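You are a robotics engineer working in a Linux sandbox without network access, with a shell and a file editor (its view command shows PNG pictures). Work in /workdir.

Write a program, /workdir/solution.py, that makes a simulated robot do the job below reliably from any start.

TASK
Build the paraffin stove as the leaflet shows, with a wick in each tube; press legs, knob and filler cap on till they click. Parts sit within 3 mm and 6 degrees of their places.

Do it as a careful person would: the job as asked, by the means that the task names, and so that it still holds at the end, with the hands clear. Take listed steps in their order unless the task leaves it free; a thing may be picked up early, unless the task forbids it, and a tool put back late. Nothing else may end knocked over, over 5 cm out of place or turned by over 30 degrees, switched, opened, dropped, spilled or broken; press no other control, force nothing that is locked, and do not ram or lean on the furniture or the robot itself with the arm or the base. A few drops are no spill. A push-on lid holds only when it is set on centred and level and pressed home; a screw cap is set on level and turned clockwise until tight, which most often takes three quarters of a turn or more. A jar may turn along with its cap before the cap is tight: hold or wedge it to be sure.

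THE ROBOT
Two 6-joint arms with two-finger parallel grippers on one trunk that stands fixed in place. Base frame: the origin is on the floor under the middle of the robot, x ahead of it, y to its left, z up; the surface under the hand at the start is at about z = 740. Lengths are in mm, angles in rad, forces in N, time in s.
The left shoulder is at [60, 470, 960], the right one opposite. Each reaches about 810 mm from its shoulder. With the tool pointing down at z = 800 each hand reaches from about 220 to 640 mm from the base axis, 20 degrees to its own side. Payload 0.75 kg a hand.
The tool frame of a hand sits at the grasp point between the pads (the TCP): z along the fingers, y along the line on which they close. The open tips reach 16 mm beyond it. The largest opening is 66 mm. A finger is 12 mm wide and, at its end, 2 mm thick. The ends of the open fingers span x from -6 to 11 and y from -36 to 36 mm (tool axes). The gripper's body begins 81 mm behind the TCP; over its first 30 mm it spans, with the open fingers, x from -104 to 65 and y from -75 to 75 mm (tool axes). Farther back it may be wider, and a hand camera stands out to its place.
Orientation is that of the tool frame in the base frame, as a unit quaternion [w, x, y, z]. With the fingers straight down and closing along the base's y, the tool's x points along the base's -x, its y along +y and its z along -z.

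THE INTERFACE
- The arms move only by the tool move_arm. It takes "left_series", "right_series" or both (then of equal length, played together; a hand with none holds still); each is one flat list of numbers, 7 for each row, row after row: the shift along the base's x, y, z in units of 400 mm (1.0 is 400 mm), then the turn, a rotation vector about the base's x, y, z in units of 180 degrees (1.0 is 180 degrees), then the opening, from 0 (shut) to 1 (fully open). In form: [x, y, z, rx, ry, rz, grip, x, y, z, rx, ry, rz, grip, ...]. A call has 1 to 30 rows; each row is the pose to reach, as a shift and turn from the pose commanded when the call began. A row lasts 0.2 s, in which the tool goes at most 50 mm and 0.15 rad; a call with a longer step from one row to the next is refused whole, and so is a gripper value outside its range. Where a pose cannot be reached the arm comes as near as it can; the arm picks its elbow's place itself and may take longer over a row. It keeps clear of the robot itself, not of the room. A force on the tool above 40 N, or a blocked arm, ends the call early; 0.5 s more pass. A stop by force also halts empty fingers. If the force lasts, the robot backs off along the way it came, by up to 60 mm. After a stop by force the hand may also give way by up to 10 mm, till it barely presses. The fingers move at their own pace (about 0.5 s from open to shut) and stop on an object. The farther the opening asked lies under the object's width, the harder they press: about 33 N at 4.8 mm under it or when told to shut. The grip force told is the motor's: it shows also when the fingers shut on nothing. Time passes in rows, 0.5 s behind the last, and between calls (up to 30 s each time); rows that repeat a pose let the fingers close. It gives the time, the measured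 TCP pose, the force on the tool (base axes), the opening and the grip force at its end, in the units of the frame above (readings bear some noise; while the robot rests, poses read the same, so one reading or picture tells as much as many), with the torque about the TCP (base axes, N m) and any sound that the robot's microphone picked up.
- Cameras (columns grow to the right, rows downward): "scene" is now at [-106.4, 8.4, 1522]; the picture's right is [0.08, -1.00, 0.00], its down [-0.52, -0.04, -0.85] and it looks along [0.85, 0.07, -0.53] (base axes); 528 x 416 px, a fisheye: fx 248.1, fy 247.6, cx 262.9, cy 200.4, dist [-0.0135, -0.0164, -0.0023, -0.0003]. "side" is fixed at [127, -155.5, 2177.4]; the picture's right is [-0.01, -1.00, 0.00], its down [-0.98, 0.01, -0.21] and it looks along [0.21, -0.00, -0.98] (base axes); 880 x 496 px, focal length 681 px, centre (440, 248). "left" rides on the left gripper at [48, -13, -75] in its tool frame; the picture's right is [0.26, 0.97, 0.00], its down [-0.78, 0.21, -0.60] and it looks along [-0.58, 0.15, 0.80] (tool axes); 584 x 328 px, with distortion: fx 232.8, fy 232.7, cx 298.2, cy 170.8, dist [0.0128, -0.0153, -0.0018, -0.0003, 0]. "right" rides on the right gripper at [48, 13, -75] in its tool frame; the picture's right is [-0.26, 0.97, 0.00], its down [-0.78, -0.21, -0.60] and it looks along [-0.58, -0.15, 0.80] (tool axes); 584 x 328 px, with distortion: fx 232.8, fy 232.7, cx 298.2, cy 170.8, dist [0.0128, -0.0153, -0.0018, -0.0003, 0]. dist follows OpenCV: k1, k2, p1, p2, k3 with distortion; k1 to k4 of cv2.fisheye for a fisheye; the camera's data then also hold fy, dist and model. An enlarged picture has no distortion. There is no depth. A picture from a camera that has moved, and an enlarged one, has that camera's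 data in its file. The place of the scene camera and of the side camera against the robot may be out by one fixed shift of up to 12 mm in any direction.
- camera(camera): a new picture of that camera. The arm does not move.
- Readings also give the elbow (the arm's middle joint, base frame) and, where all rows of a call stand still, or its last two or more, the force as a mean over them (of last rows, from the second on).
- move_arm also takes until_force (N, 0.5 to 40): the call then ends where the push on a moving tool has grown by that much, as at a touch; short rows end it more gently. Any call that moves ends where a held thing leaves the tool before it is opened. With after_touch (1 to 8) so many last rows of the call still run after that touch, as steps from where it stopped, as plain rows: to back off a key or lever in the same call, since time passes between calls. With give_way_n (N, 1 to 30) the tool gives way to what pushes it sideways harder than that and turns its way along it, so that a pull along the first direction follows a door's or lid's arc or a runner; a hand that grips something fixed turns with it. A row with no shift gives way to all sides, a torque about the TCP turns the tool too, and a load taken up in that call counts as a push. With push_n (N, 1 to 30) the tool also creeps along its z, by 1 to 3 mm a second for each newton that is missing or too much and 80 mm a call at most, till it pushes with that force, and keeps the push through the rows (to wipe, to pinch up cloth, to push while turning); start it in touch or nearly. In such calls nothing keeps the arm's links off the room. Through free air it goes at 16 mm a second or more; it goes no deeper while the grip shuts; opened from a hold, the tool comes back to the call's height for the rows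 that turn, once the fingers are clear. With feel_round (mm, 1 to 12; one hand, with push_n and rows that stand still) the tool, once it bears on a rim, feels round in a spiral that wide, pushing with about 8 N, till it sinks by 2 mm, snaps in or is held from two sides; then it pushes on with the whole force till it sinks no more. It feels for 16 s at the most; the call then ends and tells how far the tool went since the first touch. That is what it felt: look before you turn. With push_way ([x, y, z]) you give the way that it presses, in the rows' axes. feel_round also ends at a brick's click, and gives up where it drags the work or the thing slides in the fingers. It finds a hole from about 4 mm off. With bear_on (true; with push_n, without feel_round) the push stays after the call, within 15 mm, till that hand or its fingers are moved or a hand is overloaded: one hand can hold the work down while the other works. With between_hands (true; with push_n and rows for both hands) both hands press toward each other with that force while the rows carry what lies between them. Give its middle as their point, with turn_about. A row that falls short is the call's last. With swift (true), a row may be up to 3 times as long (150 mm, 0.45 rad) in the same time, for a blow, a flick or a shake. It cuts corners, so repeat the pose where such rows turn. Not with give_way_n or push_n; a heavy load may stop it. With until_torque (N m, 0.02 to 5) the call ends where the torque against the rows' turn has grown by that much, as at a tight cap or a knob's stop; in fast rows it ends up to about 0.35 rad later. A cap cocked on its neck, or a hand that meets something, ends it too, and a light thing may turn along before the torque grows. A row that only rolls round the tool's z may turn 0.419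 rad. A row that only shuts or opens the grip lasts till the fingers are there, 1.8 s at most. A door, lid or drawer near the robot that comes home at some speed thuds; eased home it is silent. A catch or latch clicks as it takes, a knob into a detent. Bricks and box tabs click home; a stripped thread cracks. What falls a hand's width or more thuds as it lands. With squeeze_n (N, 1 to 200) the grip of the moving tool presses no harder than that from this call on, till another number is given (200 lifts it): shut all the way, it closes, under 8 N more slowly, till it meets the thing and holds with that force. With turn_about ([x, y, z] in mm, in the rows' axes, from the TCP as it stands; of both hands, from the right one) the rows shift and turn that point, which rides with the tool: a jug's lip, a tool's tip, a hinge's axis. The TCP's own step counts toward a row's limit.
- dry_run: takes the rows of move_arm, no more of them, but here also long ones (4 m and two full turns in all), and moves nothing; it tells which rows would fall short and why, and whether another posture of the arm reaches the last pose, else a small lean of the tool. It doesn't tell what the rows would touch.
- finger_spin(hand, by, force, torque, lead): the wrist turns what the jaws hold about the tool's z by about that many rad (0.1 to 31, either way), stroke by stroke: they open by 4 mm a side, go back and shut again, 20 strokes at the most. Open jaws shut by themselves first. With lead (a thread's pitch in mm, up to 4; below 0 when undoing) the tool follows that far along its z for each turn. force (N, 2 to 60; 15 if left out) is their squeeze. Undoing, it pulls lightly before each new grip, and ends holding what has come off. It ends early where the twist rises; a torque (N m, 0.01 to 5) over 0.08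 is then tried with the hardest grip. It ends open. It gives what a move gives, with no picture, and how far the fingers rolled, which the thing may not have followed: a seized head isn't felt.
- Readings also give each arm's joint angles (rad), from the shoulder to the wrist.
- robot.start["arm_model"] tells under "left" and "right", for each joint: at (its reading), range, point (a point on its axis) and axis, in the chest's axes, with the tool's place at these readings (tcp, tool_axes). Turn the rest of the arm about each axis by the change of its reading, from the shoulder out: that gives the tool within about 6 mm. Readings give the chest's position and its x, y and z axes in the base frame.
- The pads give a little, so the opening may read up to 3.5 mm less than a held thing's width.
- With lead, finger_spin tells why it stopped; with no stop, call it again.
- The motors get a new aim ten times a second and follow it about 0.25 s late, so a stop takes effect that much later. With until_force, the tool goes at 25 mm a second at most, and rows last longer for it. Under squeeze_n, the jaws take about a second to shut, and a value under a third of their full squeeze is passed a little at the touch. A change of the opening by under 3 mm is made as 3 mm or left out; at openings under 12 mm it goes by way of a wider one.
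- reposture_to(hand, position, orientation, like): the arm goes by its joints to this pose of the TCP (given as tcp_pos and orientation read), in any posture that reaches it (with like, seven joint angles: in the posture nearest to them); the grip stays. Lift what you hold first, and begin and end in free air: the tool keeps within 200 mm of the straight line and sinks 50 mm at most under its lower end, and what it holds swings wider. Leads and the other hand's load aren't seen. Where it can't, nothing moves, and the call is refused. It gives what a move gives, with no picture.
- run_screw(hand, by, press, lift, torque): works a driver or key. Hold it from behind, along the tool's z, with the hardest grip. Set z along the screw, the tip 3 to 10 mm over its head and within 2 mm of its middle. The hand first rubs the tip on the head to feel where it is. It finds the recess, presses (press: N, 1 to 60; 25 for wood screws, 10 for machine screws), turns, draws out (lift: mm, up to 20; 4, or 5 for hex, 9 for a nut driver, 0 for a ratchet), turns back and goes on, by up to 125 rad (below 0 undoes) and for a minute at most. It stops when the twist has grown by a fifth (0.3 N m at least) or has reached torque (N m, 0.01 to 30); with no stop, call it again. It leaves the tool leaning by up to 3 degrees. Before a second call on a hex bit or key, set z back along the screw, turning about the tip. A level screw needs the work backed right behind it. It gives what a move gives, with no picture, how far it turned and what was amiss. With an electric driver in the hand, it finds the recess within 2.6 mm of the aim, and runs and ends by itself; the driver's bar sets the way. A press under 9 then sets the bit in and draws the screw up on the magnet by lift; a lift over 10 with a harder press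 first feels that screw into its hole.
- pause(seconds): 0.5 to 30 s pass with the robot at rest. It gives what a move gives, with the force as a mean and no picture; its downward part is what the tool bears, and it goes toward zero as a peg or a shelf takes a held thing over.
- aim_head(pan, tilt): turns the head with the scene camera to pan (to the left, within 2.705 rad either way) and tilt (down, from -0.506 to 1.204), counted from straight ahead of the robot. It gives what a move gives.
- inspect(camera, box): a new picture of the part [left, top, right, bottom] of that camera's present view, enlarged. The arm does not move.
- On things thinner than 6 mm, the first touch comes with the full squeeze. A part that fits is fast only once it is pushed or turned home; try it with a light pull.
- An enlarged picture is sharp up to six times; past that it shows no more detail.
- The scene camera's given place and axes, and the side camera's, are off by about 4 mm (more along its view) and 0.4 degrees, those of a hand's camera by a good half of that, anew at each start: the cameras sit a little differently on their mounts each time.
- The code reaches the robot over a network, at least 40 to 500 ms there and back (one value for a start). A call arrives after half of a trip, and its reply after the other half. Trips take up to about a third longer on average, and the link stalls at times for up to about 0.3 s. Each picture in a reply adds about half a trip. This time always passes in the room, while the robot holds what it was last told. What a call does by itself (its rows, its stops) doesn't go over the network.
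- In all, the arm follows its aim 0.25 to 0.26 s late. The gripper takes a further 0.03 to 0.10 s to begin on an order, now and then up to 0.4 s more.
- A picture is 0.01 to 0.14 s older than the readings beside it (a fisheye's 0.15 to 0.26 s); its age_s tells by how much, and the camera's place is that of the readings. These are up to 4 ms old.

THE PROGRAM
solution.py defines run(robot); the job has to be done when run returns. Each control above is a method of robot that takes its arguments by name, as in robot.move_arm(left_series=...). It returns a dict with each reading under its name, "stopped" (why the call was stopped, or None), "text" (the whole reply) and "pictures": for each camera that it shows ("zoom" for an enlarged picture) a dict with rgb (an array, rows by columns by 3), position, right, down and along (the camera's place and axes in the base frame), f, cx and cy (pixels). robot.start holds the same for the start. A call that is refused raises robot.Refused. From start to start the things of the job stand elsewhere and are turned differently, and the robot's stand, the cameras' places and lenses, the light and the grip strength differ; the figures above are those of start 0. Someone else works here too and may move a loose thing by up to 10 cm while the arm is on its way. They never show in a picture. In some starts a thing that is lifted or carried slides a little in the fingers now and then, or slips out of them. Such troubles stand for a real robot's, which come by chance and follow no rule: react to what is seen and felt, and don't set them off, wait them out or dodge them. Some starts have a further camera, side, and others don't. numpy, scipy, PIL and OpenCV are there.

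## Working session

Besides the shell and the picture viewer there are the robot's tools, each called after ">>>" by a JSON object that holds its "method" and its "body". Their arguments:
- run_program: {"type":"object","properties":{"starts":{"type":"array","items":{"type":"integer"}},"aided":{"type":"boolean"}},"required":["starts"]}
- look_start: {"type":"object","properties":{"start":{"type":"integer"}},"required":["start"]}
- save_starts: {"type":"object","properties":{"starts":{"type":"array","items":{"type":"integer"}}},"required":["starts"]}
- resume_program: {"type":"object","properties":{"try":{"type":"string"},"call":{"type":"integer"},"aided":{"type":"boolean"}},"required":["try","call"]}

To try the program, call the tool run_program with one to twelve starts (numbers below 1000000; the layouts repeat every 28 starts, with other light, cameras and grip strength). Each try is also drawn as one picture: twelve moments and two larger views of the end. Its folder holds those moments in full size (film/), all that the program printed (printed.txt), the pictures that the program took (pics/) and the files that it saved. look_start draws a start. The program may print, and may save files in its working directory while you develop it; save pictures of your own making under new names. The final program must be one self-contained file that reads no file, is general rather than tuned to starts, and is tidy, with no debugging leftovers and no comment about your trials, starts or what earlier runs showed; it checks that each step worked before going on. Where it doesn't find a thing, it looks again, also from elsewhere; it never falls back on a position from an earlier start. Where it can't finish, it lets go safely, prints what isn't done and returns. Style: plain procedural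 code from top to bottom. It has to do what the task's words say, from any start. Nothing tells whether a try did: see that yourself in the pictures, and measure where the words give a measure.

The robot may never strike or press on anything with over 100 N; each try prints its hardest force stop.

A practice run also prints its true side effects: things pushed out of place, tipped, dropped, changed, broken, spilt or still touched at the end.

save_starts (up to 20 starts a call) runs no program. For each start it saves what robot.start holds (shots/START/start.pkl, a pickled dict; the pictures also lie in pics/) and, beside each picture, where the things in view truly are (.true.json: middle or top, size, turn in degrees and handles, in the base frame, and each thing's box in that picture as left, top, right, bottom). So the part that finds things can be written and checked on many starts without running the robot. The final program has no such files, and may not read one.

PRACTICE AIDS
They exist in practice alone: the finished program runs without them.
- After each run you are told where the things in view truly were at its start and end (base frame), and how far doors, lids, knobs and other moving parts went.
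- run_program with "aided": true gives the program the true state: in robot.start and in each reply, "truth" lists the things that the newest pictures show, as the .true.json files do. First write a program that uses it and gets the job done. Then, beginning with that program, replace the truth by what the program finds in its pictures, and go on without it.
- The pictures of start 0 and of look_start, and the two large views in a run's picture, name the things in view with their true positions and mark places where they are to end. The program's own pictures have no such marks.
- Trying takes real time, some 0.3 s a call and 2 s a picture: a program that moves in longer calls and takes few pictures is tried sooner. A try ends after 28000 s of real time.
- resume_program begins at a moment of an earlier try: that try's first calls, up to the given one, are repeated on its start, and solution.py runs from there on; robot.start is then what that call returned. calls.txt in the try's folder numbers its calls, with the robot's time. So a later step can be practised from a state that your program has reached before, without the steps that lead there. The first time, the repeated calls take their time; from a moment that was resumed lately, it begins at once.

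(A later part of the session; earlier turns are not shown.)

```bash
cd /workdir; ls; ls src dev runs; wc -l src/*; cat build.sh; cat dev/e2.py; cat runs/011_start11/printed.txt | head -120
```

```text
D.pkl
Vs.pkl
Vs2.pkl
Vs3.pkl
ba.py
ba2.py
ba3.py
ba4.py
ba5.py
build.sh
cam.py
dev
fit0.py
kin.py
lib.py
pics
runs
shots
solution.py
src
start0
t1.py
t2.py
t3.py
t4.py
t5.py
t_fing.py
t_fing2.py
t_fing3.py
t_mont.py
t_read.py
t_read2.py
t_stats.py
t_surv.py
t_view.py
dev:
e1.py
e2.py
exp0.py
exp1.py

runs:
002_start1
004_start0
005_start0
005_start20
006_start0
007_start0
008_start11
009_start11
010_start11
011_start11

src:
a_core.py
b_shapes.py
c_vision.py
d_motion.py
dbg.py
e_calib.py
f_find.py
  142 src/a_core.py
  163 src/b_shapes.py
  230 src/c_vision.py
  231 src/d_motion.py
   67 src/dbg.py
   72 src/e_calib.py
   71 src/f_find.py
  976 total
#!/bin/bash
cd /workdir; cat src/[a-z]_*.py src/dbg.py > lib.py
[ -n "$1" ] && cat lib.py $1 > solution.py
python3 -c "import ast;ast.parse(open('solution.py').read())"
def job(robot):
    load_state('/workdir/runs/010_start11/cal.state', robot); take(robot.start)
    arm = WORLD.arms[0]; np.set_printoptions(precision=1)
    T = shift(carry(WORLD.tank.pose, [-40, 0, 330])) @ heading(-0.8, 55 * DEG)
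    q0 = solve(arm, T, 1); travel(arm, q0); say(q0 * 1.0, arm.q)
    rec = []
    def rep(tag):
        r = DBG.last; rec.append((tag, arm.aim, arm.q, r))
        say(tag, 't', r['time_s'], 'aim', (arm.aim - q0) * 1e3, 'q', (arm.q - q0) * 1e3, 'd', (arm.aim - arm.q) * 1e3, 'F', r['left_wrist_force'], r['left_ft_torque'])
    for mode in ('repo', 'rows'):
        mv = (lambda a: reposture(arm, a)) if mode == 'repo' else (lambda a: play(arm, [a]))
        reposture(arm, q0 - 0.04); reposture(arm, q0); rep(mode)
        for k in range(1, 9): mv(q0 + 0.001 * k); rep('up')
        for s in (1, 2, 4, 8, 16): take(robot.pause(seconds=s)); rep(f'wait{s}')
        mv(q0 - 0.02); mv(q0 - 0.05); rep('down')
        for k in range(1, 6): mv(q0 - 0.05 - 0.002 * k); rep('down')
        for s in (1, 2, 4, 8, 16): take(robot.pause(seconds=s)); rep(f'wait{s}')
    _pk.dump(rec, open('rec.pkl', 'wb'))
def run(robot): guarded(job, robot)
[1] [-0.9  0.3  1.3  0.2  0.5 -0.3] [-0.9  0.3  1.3  0.2  0.5 -0.3]
[3] repo t 171.1 aim [0. 0. 0. 0. 0. 0.] q [-3.4  3.9 -0.7 -1.9 -2.6 -5. ] d [ 3.4 -3.9  0.7  1.9  2.6  5. ] F [0.7, -2.9, 4.9] [-0.31, -0.13, -0.1]
[4] up t 172.1 aim [1. 1. 1. 1. 1. 1.] q [-0.7  4.3  3.   0.1 -2.5 -5. ] d [ 1.7 -3.3 -2.   0.9  3.5  6. ] F [1.1, -2.7, 5.0] [0.0, 0.02, 0.02]
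[5] up t 173.0 aim [2. 2. 2. 2. 2. 2.] q [-1.1  4.4  7.4  4.8 -1.9 -5. ] d [ 3.1 -2.4 -5.4 -2.8  3.9  7. ] F [0.7, -1.5, 5.9] [0.04, 0.14, 0.05]
[6] up t 174.0 aim [3. 3. 3. 3. 3. 3.] q [-0.3  6.6  8.7  5.  -2.4 -3.8] d [ 3.3 -3.6 -5.7 -2.   5.4  6.8] F [-2.9, 3.8, 2.2] [-0.26, -0.07, -0.03]
[7] up t 174.9 aim [4. 4. 4. 4. 4. 4.] q [ 3.1  8.1  9.  -5.   3.1  9.8] d [ 0.9 -4.1 -5.   9.   0.9 -5.8] F [-4.6, 4.7, 0.0] [-0.27, -0.23, -0.08]
[8] up t 175.9 aim [5. 5. 5. 5. 5. 5.] q [ 4.3 10.5  9.  -6.9  4.6 14.2] d [ 0.7 -5.5 -4.  11.9  0.4 -9.2] F [-4.2, 6.1, -0.4] [-0.36, -0.1, -0.04]
[9] up t 176.9 aim [6. 6. 6. 6. 6. 6.] q [ 6.6 10.3  9.1 -7.   5.3 15. ] d [-0.6 -4.3 -3.1 13.   0.7 -9. ] F [1.2, -2.4, 5.2] [0.18, 0.11, 0.02]
[10] up t 177.9 aim [7. 7. 7. 7. 7. 7.] q [ 6.6 10.2 10.6 -4.   4.9 15.1] d [ 0.4 -3.2 -3.6 11.   2.1 -8.1] F [-2.3, 2.8, 0.8] [-0.3, -0.1, -0.06]
[11] up t 178.9 aim [8. 8. 8. 8. 8. 8.] q [ 7.2 11.  10.2 -4.   6.5 15.2] d [ 0.8 -3.  -2.2 12.   1.5 -7.2] F [-0.1, -0.3, 5.4] [0.0, 0.07, -0.02]
[12] wait1 t 180.7 aim [8. 8. 8. 8. 8. 8.] q [ 7.2 11.3 11.9 -3.9  5.  15. ] d [ 0.8 -3.3 -3.9 11.9  3.  -7. ] F [0.9, -0.4, 4.3] [0.04, 0.15, 0.06]
[13] wait2 t 183.5 aim [8. 8. 8. 8. 8. 8.] q [ 7.6 12.5 13.7 -3.5  4.8 15.5] d [ 0.4 -4.5 -5.7 11.5  3.2 -7.5] F [-0.2, -0.7, 3.1] [0.05, 0.09, 0.05]
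[14] wait4 t 188.3 aim [8. 8. 8. 8. 8. 8.] q [ 8.1 14.3 15.  -3.9  4.5 15.2] d [-0.1 -6.3 -7.  11.9  3.5 -7.2] F [-0.3, 1.4, 2.6] [0.05, 0.07, 0.01]
[15] wait8 t 197.0 aim [8. 8. 8. 8. 8. 8.] q [ 8.9 16.1 17.2 -3.5  4.6 15.3] d [-0.9 -8.1 -9.2 11.5  3.4 -7.3] F [-0.6, 1.3, 0.5] [0.01, 0.04, 0.0]
[16] wait16 t 213.7 aim [8. 8. 8. 8. 8. 8.] q [ 9.5 19.7 17.1 -3.4  4.6 15.6] d [ -1.5 -11.7  -9.1  11.4   3.4  -7.6] F [-0.9, 1.8, 0.1] [0.03, 0.08, 0.03]
[18] down t 215.8 aim [-50. -50. -50. -50. -50. -50.] q [-48.   -2.7 -33.6 -43.8 -38.6 -50.7] d [ -2.  -47.3 -16.4  -6.2 -11.4   0.7] F [0.1, -0.6, -5.7] [0.37, 0.16, 0.04]
[19] down t 216.7 aim [-52. -52. -52. -52. -52. -52.] q [-48.5  -5.5 -36.7 -64.7 -47.2 -41.8] d [ -3.5 -46.5 -15.3  12.7  -4.8 -10.2] F [2.3, -4.5, -2.8] [0.33, 0.18, 0.04]
[20] down t 217.7 aim [-54. -54. -54. -54. -54. -54.] q [-49.   -6.2 -40.2 -65.9 -47.1 -42. ] d [ -5.  -47.8 -13.8  11.9  -6.9 -12. ] F [-0.3, 1.1, -9.1] [-0.19, -0.09, 0.0]
[21] down t 218.7 aim [-56. -56. -56. -56. -56. -56.] q [-53.1  -7.5 -44.3 -58.8 -45.9 -53.9] d [ -2.9 -48.5 -11.7   2.8 -10.1  -2.1] F [2.1, -1.9, -4.0] [0.16, 0.19, 0.03]
[22] down t 219.7 aim [-58. -58. -58. -58. -58. -58.] q [-55.3  -8.2 -48.5 -70.2 -46.6 -45.9] d [ -2.7 -49.8  -9.5  12.2 -11.4 -12.1] F [1.1, -1.6, -6.6] [0.0, -0.04, -0.01]
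[23] down t 220.7 aim [-60. -60. -60. -60. -60. -60.] q [-58.5 -12.9 -49.4 -57.9 -51.3 -57.8] d [ -1.5 -47.1 -10.6  -2.1  -8.7  -2.2] F [4.8, -6.3, -1.4] [0.25, 0.21, 0.05]
[24] wait1 t 222.4 aim [-60. -60. -60. -60. -60. -60.] q [-59.  -14.  -50.2 -56.1 -50.9 -58. ] d [ -1.  -46.   -9.8  -3.9  -9.1  -2. ] F [4.2, -5.3, -1.4] [0.21, 0.19, 0.03]
[25] wait2 t 225.2 aim [-60. -60. -60. -60. -60. -60.] q [-59.5 -15.7 -51.4 -55.9 -51.6 -58. ] d [ -0.5 -44.3  -8.6  -4.1  -8.4  -2. ] F [4.1, -5.2, -1.3] [0.16, 0.16, 0.1]
[26] wait4 t 230.0 aim [-60. -60. -60. -60. -60. -60.] q [-59.7 -18.1 -54.5 -59.3 -52.3 -58.4] d [ -0.3 -41.9  -5.5  -0.7  -7.7  -1.6] F [2.1, -3.1, -4.2] [0.0, -0.07, -0.02]
[27] wait8 t 238.7 aim [-60. -60. -60. -60. -60. -60.] q [-60.2 -21.7 -56.4 -58.9 -52.4 -59.8] d [  0.2 -38.3  -3.6  -1.1  -7.6  -0.2] F [3.0, -4.9, -0.6] [0.09, 0.04, -0.03]
[28] wait16 t 255.4 aim [-60. -60. -60. -60. -60. -60.] q [-60.6 -27.3 -57.2 -59.2 -52.7 -60.1] d [  0.6 -32.7  -2.8  -0.8  -7.3   0.1] F [2.4, -3.8, -0.5] [0.05, -0.04, -0.01]
[30] rows t 257.4 aim [0. 0. 0. 0. 0. 0.] q [-2.6  5.8 -9.3 -7.2  4.9 -0.1] d [ 2.6 -5.8  9.3  7.2 -4.9  0.1] F [1.8, -1.3, 4.7] [-0.33, -0.13, -0.03]
[31] up t 258.4 aim [1. 1. 1. 1. 1. 1.] q [-0.1  6.3  3.6 -3.7  1.6  3.3] d [ 1.1 -5.3 -2.6  4.7 -0.6 -2.3] F [1.3, -4.2, 5.9] [0.3, 0.22, 0.07]
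[32] up t 259.3 aim [2. 2. 2. 2. 2. 2.] q [ 0.   6.6  5.3 -0.1  0.1  5. ] d [ 2.  -4.6 -3.3  2.1  1.9 -3. ] F [-1.2, 1.9, 2.5] [-0.23, -0.05, -0.08]
[33] up t 260.3 aim [3. 3. 3. 3. 3. 3.] q [ 0.3  7.3  7.9 -0.1 -0.5  5.1] d [ 2.7 -4.3 -4.9  3.1  3.5 -2.1] F [1.7, -3.3, 4.9] [0.01, 0.03, 0.02]
[34] up t 261.3 aim [4. 4. 4. 4. 4. 4.] q [ 0.8  7.2  9.8  0.2 -0.5  5.1] d [ 3.2 -3.2 -5.8  3.8  4.5 -1.1] F [1.3, -3.0, 5.9] [0.26, 0.23, 0.09]
[35] up t 262.2 aim [5. 5. 5. 5. 5. 5.] q [ 2.3  7.6 10.2 -0.2 -0.5  9.9] d [ 2.7 -2.6 -5.2  5.2  5.5 -4.9] F [-0.8, -0.9, 3.9] [-0.11, 0.0, -0.02]
[36] up t 263.2 aim [6. 6. 6. 6. 6. 6.] q [ 3.1  9.  11.5  4.9  6.7  1.9] d [ 2.9 -3.  -5.5  1.1 -0.7  4.1] F [-4.2, 6.0, 0.1] [-0.26, -0.19, -0.04]
[37] up t 264.2 aim [7. 7. 7. 7. 7. 7.] q [ 4.  11.2 11.5  5.1  8.5  5.3] d [ 3.  -4.2 -4.5  1.9 -1.5  1.7] F [-4.8, 6.8, -1.1] [-0.3, -0.16, -0.04]
[38] up t 265.2 aim [8. 8. 8. 8. 8. 8.] q [ 6.4 12.  11.6  6.6  8.5  6.9] d [ 1.6 -4.  -3.6  1.4 -0.5  1.1] F [1.6, -3.2, 5.8] [0.19, 0.13, 0.05]
[39] wait1 t 266.9 aim [8. 8. 8. 8. 8. 8.] q [ 6.4 12.7 12.5  6.9  9.2  7. ] d [ 1.6 -4.7 -4.5  1.1 -1.2  1. ] F [0.8, -1.9, 5.1] [0.18, 0.15, 0.03]
[40] wait2 t 269.7 aim [8. 8. 8. 8. 8. 8.] q [ 7.  12.9 14.7  5.1  8.2  7.1] d [ 1.  -4.9 -6.7  2.9 -0.2  0.9] F [-0.2, -0.6, 4.3] [0.12, 0.11, 0.03]
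[41] wait4 t 274.5 aim [8. 8. 8. 8. 8. 8.] q [ 7.6 13.7 17.1  5.2  6.8  7.2] d [ 0.4 -5.7 -9.1  2.8  1.2  0.8] F [0.0, 1.0, 2.9] [0.1, 0.06, 0.02]
[42] wait8 t 283.3 aim [8. 8. 8. 8. 8. 8.] q [ 8.2 16.  18.4  5.3  6.7  7.1] d [ -0.2  -8.  -10.4   2.7   1.3   0.9] F [-2.8, 1.0, 1.3] [0.08, 0.03, -0.01]
[43] wait16 t 300.0 aim [8. 8. 8. 8. 8. 8.] q [ 8.4 19.2 18.4  5.2  6.7  7.2] d [ -0.4 -11.2 -10.4   2.8   1.3   0.8] F [-1.2, 1.4, 0.2] [-0.01, 0.05, 0.04]
[45] down t 302.0 aim [-50. -50. -50. -50. -50. -50.] q [-48.7  -5.5 -30.  -44.3 -38.7 -54.2] d [ -1.3 -44.5 -20.   -5.7 -11.3   4.2] F [1.8, -1.4, -5.0] [0.32, 0.26, 0.06]
[46] down t 303.0 aim [-52. -52. -52. -52. -52. -52.] q [-50.   -6.4 -33.9 -58.  -49.5 -46.7] d [ -2.  -45.6 -18.1   6.   -2.5  -5.3] F [-0.3, -0.1, -6.9] [0.14, 0.03, 0.01]
[47] down t 304.0 aim [-54. -54. -54. -54. -54. -54.] q [-51.2  -6.6 -36.4 -56.  -49.4 -53.9] d [ -2.8 -47.4 -17.6   2.   -4.6  -0.1] F [3.6, -1.2, -5.0] [0.1, 0.13, 0.02]
[48] down t 305.0 aim [-56. -56. -56. -56. -56. -56.] q [-53.1  -9.  -40.4 -69.8 -49.1 -43.8] d [ -2.9 -47.  -15.6  13.8  -6.9 -12.2] F [1.9, -3.4, -5.7] [0.09, 0.03, 0.02]
[49] down t 306.0 aim [-58. -58. -58. -58. -58. -58.] q [-54.6 -12.2 -42.2 -59.  -52.  -53. ] d [ -3.4 -45.8 -15.8   1.   -6.   -5. ] F [4.8, -5.7, -1.7] [0.3, 0.26, 0.06]
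[50] down t 307.1 aim [-60. -60. -60. -60. -60. -60.] q [-58.3 -13.  -46.1 -60.8 -52.8 -57.7] d [ -1.7 -47.  -13.9   0.8  -7.2  -2.3] F [1.9, -4.2, -4.0] [0.3, 0.14, 0.07]
[51] wait1 t 308.8 aim [-60. -60. -60. -60. -60. -60.] q [-58.3 -14.  -47.2 -69.9 -54.  -51. ] d [ -1.7 -46.  -12.8   9.9  -6.   -9. ] F [0.7, -1.2, -4.9] [0.22, 0.04, 0.09]
[52] wait2 t 311.6 aim [-60. -60. -60. -60. -60. -60.] q [-57.9 -15.7 -49.8 -69.9 -54.3 -50.9] d [ -2.1 -44.3 -10.2   9.9  -5.7  -9.1] F [2.4, -2.9, -3.1] [0.2, 0.11, 0.04]
[53] wait4 t 316.4 aim [-60. -60. -60. -60. -60. -60.] q [-58.  -17.8 -52.6 -69.8 -54.6 -50.8] d [ -2.  -42.2  -7.4   9.8  -5.4  -9.2] F [2.3, -5.1, -2.2] [0.15, 0.04, 0.02]
[54] wait8 t 325.1 aim [-60. -60. -60. -60. -60. -60.] q [-58.2 -21.5 -54.4 -69.8 -56.2 -50.8] d [ -1.8 -38.5  -5.6   9.8  -3.8  -9.2] F [3.0, -4.2, -0.7] [0.07, 0.02, 0.02]
[55] wait16 t 341.9 aim [-60. -60. -60. -60. -60. -60.] q [-58.  -26.9 -56.2 -70.2 -56.2 -51. ] d [ -2.  -33.1  -3.8  10.2  -3.8  -9. ] F [1.9, -4.1, 0.1] [0.06, -0.03, 0.01]
[55] real time 227.2
```

```bash
cd /workdir; cat src/a_core.py src/b_shapes.py
```

```text
"""Builds the paraffin stove: knob, filler cap, wicks, sleeves, wind shield, flame spreader, legs and pot stand.

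All places are measured by fitting edge models of the parts to the pictures. Both arms are first calibrated on the
tank. One hand then carries a part while the other hand's camera watches it go in. Poses are 4 x 4 matrices in mm.
"""
from types import SimpleNamespace as Record

import cv2
import numpy as np
from scipy.optimize import least_squares
from scipy.spatial.transform import Rotation

DEG = np.pi / 180
UP = np.array([0., 0., 1.])
RNG = np.random.default_rng(0)
WORLD = Record(robot=None, arms=[], things=[], tank=None, board=None, scene_fix=np.eye(4), scene=None, views=[],
               sounds=[])


class Trouble(Exception):
    """A step did not work out."""


# ---------------------------------------------------------------- poses

def shift(x, y=None, z=None):
    p = np.asarray(x, float) if y is None else np.stack(np.broadcast_arrays(x, y, z), -1)
    T = np.tile(np.eye(4), p.shape[:-1] + (1, 1))
    T[..., :3, 3] = p
    return T


def spin(axis, angle):
    angle = np.asarray(angle, float)
    T = np.tile(np.eye(4), angle.shape + (1, 1))
    i, j = (axis + 1) % 3, (axis + 2) % 3
    T[..., i, i] = T[..., j, j] = np.cos(angle)
    T[..., j, i] = np.sin(angle)
    T[..., i, j] = -np.sin(angle)
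    return T


def twist(x, pivot=np.zeros(3)):
    """Turns by the rotation vector x[3:] about the pivot and shifts by x[:3]."""
    T = np.eye(4)
    T[:3, :3] = Rotation.from_rotvec(x[3:]).as_matrix()
    T[:3, 3] = x[:3] + pivot - T[:3, :3] @ pivot
    return T


def gap(A, B, point=np.zeros(3)):
    """Shift of a body's point and turn of the body on the way from pose B to pose A."""
    return np.r_[carry(A, point) - carry(B, point), Rotation.from_matrix(A[:3, :3] @ B[:3, :3].T).as_rotvec()]


def inv(T):
    return np.linalg.inv(T)


def carry(T, points):
    points = np.asarray(points, float)
    if points.ndim == 1:
        return T[..., :3, :3] @ points + T[..., :3, 3]
    return points @ np.swapaxes(T[..., :3, :3], -1, -2) + T[..., None, :3, 3]


def norm(v):
    return np.linalg.norm(v, axis=-1)


def unit(v):
    return v / (norm(v)[..., None] + 1e-12)


def polar(radius, angle, z=0.):
    return np.stack(np.broadcast_arrays(radius * np.cos(angle), radius * np.sin(angle), z), -1)


def swing(a, b, pivot):
    """The smallest turn about the pivot that takes direction a to direction b."""
    axis = np.cross(a, b)
    return twist(np.r_[0, 0, 0, unit(axis) * np.arctan2(norm(axis), a @ b)], pivot)


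# ---------------------------------------------------------------- arm kinematics

JOINTS = [0, 1, 3, 4, 5, 6]
LOWEST = np.array([-1.9, -1.3, 0.35, -2.7, -1.75, -2.95])
HIGHEST = np.array([1.9, 1.15, 2.9, 2.7, 2.0, 2.95])
ELBOW = np.array([59.55, 0., 300.])
FOREARM, HAND, LONGEST = 300., 199.74, 592.
PAD = np.array([4., 0., 10.])


def links(arm, q):
    """Upper arm, forearm and tool as the robot itself reckons them."""
    q = np.asarray(q)
    upper = shift(arm.shoulder) @ spin(2, q[..., 0]) @ spin(1, q[..., 1])
    fore = upper @ shift(ELBOW) @ spin(1, q[..., 2])
    wrist = fore @ shift(FOREARM * UP) @ spin(2, q[..., 3]) @ spin(1, q[..., 4]) @ spin(2, q[..., 5])
    return upper, fore, wrist @ shift(HAND * UP)


def tool_pose(arm, q=None):
    """Where the tool truly is."""
    return arm.base @ links(arm, (arm.q if q is None else q) + arm.offset)[2]


def solve_read(arm, T, bend):
    """Joint angles for tool poses as the robot reckons them; bend is the sign of the wrist's pitch."""
    w = carry(T, -HAND * UP) - arm.shoulder
    d, upper = np.minimum(norm(w), 605.), norm(ELBOW)
    lean = np.arctan2(norm(w[..., :2]), w[..., 2])
    q1 = np.arctan2(w[..., 1], w[..., 0])
    q2 = lean - np.arccos(np.clip((upper ** 2 + d * d - FOREARM ** 2) / (2 * upper * d), -1, 1))
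    q2 = q2 - np.arctan2(ELBOW[0], ELBOW[2])
    q3 = lean + np.arccos(np.clip((FOREARM ** 2 + d * d - upper ** 2) / (2 * FOREARM * d), -1, 1)) - q2
    M = spin(1, -q2 - q3) @ spin(2, -q1) @ T
    return np.stack([q1, q2, q3, np.arctan2(bend * M[..., 1, 2], bend * M[..., 0, 2]),
                     bend * np.arccos(np.clip(M[..., 2, 2], -1, 1)),
                     np.arctan2(bend * M[..., 2, 1], -bend * M[..., 2, 0])], -1)


def solve(arm, T, bend=None):
    """Joint angles that bring the tool truly to T."""
    bend = np.sign(arm.q[4] + arm.offset[4]) if bend is None else bend
    return solve_read(arm, inv(arm.base) @ T, bend) - arm.offset


def reachable(q, spare=0.):
    upper = norm(ELBOW)
    fold = q[..., 2] - np.arctan2(ELBOW[0], ELBOW[2])
    stretch = np.sqrt(upper ** 2 + FOREARM ** 2 + 2 * upper * FOREARM * np.cos(fold))
    inside = ((q > LOWEST + spare) & (q < HIGHEST - spare)).all(-1)
    return inside & (stretch < LONGEST - 100 * spare) & (np.abs(q[..., 4]) > 0.17 + spare)


def jacobian(arm, q, point=np.zeros(3)):
    here = links(arm, q)[2]
    return np.array([gap(T, here, point) for T in links(arm, q + 1e-5 * np.eye(6))[2]]).T * 1e5


# ---------------------------------------------------------------- shapes

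def tube(inner, outer, low, high, x=0., y=0.):
    return shift(x, y, (low + high) / 2), (outer, outer, (high - low) / 2), inner


def block(x0, x1, y0, y1, low, high, turn=0.):
    centre = shift((x0 + x1) / 2, (y0 + y1) / 2, (low + high) / 2)
    return spin(2, turn) @ centre, ((x1 - x0) / 2, (y1 - y0) / 2, (high - low) / 2), -1.


def model(solids, rings=(), sides=(), lines=(), colour=None):
    """Solids block the way and the view. Rings (radius, z, x, y), the outlines of upright round walls
    (radius, low, high, x, y) and lines are what shows as edges. Beads stand for the part while it is carried."""
    beads = []
    for T, half, inner in solids:
        for z in np.linspace(-half[2], half[2], int(half[2] / 11) + 2):
            if inner < 0:
                beads.append(carry(T, [[x, y, z] for x in (-half[0], 0, half[0]) for y in (-half[1], half[1])]))
                continue
            for r in [half[0]] + ([inner] if half[0] - 20 > inner > 20 else []):
                beads.append(carry(T, polar(r, np.linspace(0, 2 * np.pi, int(r / 3.3) + 4, endpoint=False), z)))
    beads = np.vstack(beads)
    return Record(solids=solids, rings=[(*r, 0, 0)[:4] for r in rings], sides=[(*s, 0, 0)[:5] for s in sides],
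                  lines=np.array(lines, float).reshape(-1, 2, 3), colour=colour, beads=beads,
                  middle=(beads.min(0) + beads.max(0)) / 2, height=beads[:, 2].max(), radius=norm(beads[:, :2]).max())


TUBES = polar(38.5, (22.5 + 45 * np.arange(8)) * DEG)[:, :2]
SOCKETS = polar(88., np.array([0, 120, 240]) * DEG)[:, :2]
NECK, PIN = np.array([48.6, -76.2]), np.array([-108., 0.])
FINS = np.array([60, 180, 300]) * DEG

TANK = model(
    [tube(0, 112, 0, 44), tube(0, 104, 44, 54), tube(0, 85, 54, 61), tube(0, 74.5, 123, 126), tube(73, 74.5, 126, 132),
     tube(52.5, 54, 126, 132), tube(0, 21, 126, 135), tube(0, 25, 126, 130), tube(7.8, 11, 54, 72, *NECK),
     tube(0, 3, 88, 102, *PIN), block(-118, -20, -6.5, 6.5, 85, 88)]
    + [tube(4.25, 6.8, 60, 128.5, *p) for p in TUBES] + [tube(5.25, 8.9, 54, 84, *p) for p in SOCKETS],
    rings=[(21, 135), (74.5, 132), (74.5, 123), (54, 132), (54, 126), (7.8, 72, *NECK), (10.9, 70.5, *NECK),
           (2, 102, *PIN), (3, 88, *PIN)]
    + [(r, z, *p) for p in TUBES for r, z in ((4.25, 126.8), (6.8, 128.5))]
    + [(r, z, *p) for p in SOCKETS for r, z in ((5.25, 82.7), (8.9, 84))],
    sides=[(112, 10, 30), (11, 61, 70, *NECK), (3, 89, 100, *PIN)] + [(8.9, 66, 82, *p) for p in SOCKETS],
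    colour='green')
WICK = model([tube(0, 4, 0, 83)], rings=[(3, 83), (3, 0)], sides=[(3.95, 1, 82)], colour='white')
LEG = model([tube(0, 5, 0, 166), tube(0, 3, 166, 177)], rings=[(2, 177), (5, 166), (4, 0)],
            sides=[(5, 1, 166), (3, 167, 176)])
KNOB = model([tube(0, 9, 0, 19), tube(0, 7, 19, 22)], rings=[(9, 0), (6.5, 22)], sides=[(9, 0, 19)], colour='red')
CAP = model([tube(0, 15, 0, 14)], rings=[(15, 0), (14, 14)], sides=[(15, 0, 13)], colour='yellow')
INNER = model([tube(26.5, 29, 0, 85)], rings=[(29, 84), (26.8, 84), (29, 1)], sides=[(27.8, 4, 81)])
OUTER = model([tube(47.5, 50, 0, 90)], rings=[(50, 89), (47.8, 89), (50, 1)], sides=[(49, 4, 86)])
SHIELD = model([tube(68, 70.5, 0, 92)], rings=[(70.5, 91), (68.3, 91), (70.5, 1)], sides=[(69.5, 4, 88)])
SPREADER = model([tube(0, 25, 0, 8), tube(0, 29.5, 8, 11), tube(0, 5, 11, 28)], rings=[(29.5, 9), (5, 28)],
                 sides=[(5, 13, 27)], colour='dark')
STAND = model([tube(55, 100, 0, 4)] + [block(48, 98, -2.5, 2.5, 4, 23, a) for a in FINS],
              rings=[(100, 4), (55, 4), (100, 0), (55, 0)] + [(3.8, 4, *p) for p in SOCKETS],
              lines=[carry(spin(2, a), [[52, y, z], [98, y, z]]) for a in FINS for y in (-2.5, 2.5) for z in (4, 23)],
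              colour='dark')
BOARD = model([block(-200, 130, -350, 385, -12, 0), block(-235, 600, -800, 800, -60, -12)])
CART = model([block(-400, 150, -600, 600, 0, 840)])

GRIPPER = np.array([(0, y, -93, 17) for y in np.linspace(-62, 62, 7)]
                   + [(0, y, z, 30) for y in (-8, 8) for z in (-118, -148)] + [(0, 0, -178, 32), (0, 0, -205, 36)]
                   + [(x, y, z, 17) for x, z in ((-42, -112), (-62, -122), (-86, -112), (-88, -95)) for y in (-10, 10)]
                   + [(28, 0, -105, 13)], float)


def finger_edges(z):
    """Back edge, front edge, inner face and outer face of a shut finger at z in the tool frame."""
    return (np.interp(z, [-75, -66, 16], [-26, -31, -1]), np.interp(z, [-75, -62, -50, -39, 16], [18, 30, 32, 22, 10]),
            0.102 * (16 - z), np.minimum(2 + 0.38 * (16 - z), 27))


def finger_balls():
    balls = []
    for z in (15, 11, 5, -3, -13, -26, -40, -54, -69):
        back, front, inner, outer = finger_edges(z)
        r = (outer - inner) / 2
        balls += [(x, side * (inner + r), z, r) for x in np.linspace(back + .7 * r, front - .7 * r, 3) for side in (1, -1)]
    return np.array(balls)


FINGERS = finger_balls()


def hand_balls(arm, width):
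    fingers = FINGERS + np.outer(np.sign(FINGERS[:, 1]), [0, width / 2, 0, 0])
    lens = arm.mount[:3, 3]
    return np.vstack([fingers, GRIPPER, [(*(lens + [3, 0, -7]), 13), (*(lens + [-6, 0, -22]), 10)]])


def arm_balls(arm, q, width=None, load=None):
    """Balls (x, y, z, radius) that cover hand, forearm, upper arm and load, for any number of postures."""
    upper, fore, tool = (arm.base @ T for T in links(arm, q + arm.offset))
    groups = [(tool, hand_balls(arm, arm.width if width is None else width)),
              (fore, np.array([(0, 0, z, 44 if z == 0 else 34) for z in np.linspace(0, 280, 8)])),
              (upper, np.array([(0, 0, z, 44) for z in np.linspace(0, 300, 7)] + [(0, 0, -50, 70)]))]
    if load is not None:
        groups.append((tool, np.c_[load, np.zeros(len(load))]))
    centres = np.concatenate([carry(T, balls[:, :3]) for T, balls in groups], -2)
    return centres, np.concatenate([balls[:, 3] for _, balls in groups])


def pack(bodies):
    """Solids of the bodies (model, pose), as arrays."""
    solids = [(T @ S, half, inner) for shape, T in bodies for S, half, inner in shape.solids]
    into = inv(np.array([s[0] for s in solids]))
    return Record(turn=into[:, :3, :3].transpose(2, 1, 0).reshape(3, -1).astype(np.float32),
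                  move=into[:, :3, 3].T.astype(np.float32), half=np.array([s[1] for s in solids], np.float32).T,
                  inner=np.array([s[2] for s in solids], np.float32))


def pose_of(thing):
    return tool_pose(thing.arm) @ thing.hold if thing.arm else thing.pose


def room(*without):
    """All that is known to stand about, but for the things named."""
    bodies = [(t.shape, pose_of(t)) for t in WORLD.things
              if t.pose is not None and not any(t is w for w in without)]
    return pack(bodies + [(CART, np.eye(4))])


def local(points, solids):
    return (points.astype(np.float32) @ solids.turn).reshape(points.shape[:-1] + solids.move.shape) + solids.move


def distance(points, solids):
    """Distance from each point to the nearest solid."""
    flat, out = points.reshape(-1, 3), []
    for i in range(0, len(flat), 2000):
        p = local(flat[i:i + 2000], solids)
        r, d = np.sqrt(p[:, 0] ** 2 + p[:, 1] ** 2), np.abs(p) - solids.half
        wall = np.maximum(np.where(solids.inner > 0, solids.inner - r, -99), r - solids.half[0])
        d[:, 0] = np.where(solids.inner < 0, d[:, 0], wall)
        d[:, 1, solids.inner >= 0] = -99
        out.append((np.sqrt((np.maximum(d, 0) ** 2).sum(1)) + np.minimum(d.max(1), 0)).min(1))
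    return np.concatenate(out).reshape(points.shape[:-1])


def blocked(points, eye, solids, skin=0.6):
    """Which points lie behind a solid, seen from the eye."""
    o = local(points, solids)
    d = local(eye, solids) - o + 1e-6
    half = solids.half - np.array([[skin / 2], [skin / 2], [skin / 3]])
    a, b = (-half - o) / d, (half - o) / d
    near = np.maximum(np.minimum(a, b).max(1), skin / norm(points - eye)[:, None])
    far = np.minimum(np.maximum(a, b).min(1), 1)
    closest = np.clip(-(o[:, :2] * d[:, :2]).sum(1) / (d[:, :2] ** 2).sum(1), near, far)
    r_min, r_near, r_far = (np.hypot(o[:, 0] + t * d[:, 0], o[:, 1] + t * d[:, 1]) for t in (closest, near, far))
    in_wall = (r_min < half[0]) & (np.maximum(r_near, r_far) > solids.inner + skin / 2)
    return ((near < far) & ((solids.inner < 0) | in_wall)).any(1)


def shaded(points, eye, centres, radii):
    """Which points lie behind one of the balls, seen from the eye."""
    keep = norm(centres - eye) > radii + 4
    c, reach = centres[keep] - eye, norm(points - eye)[:, None]
    along = unit(points - eye) @ c.T
    t = np.clip(along, 0, reach)
    return ((c * c).sum(1) - 2 * t * along + t * t < (radii[keep] + 1.5) ** 2).any(1)
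```

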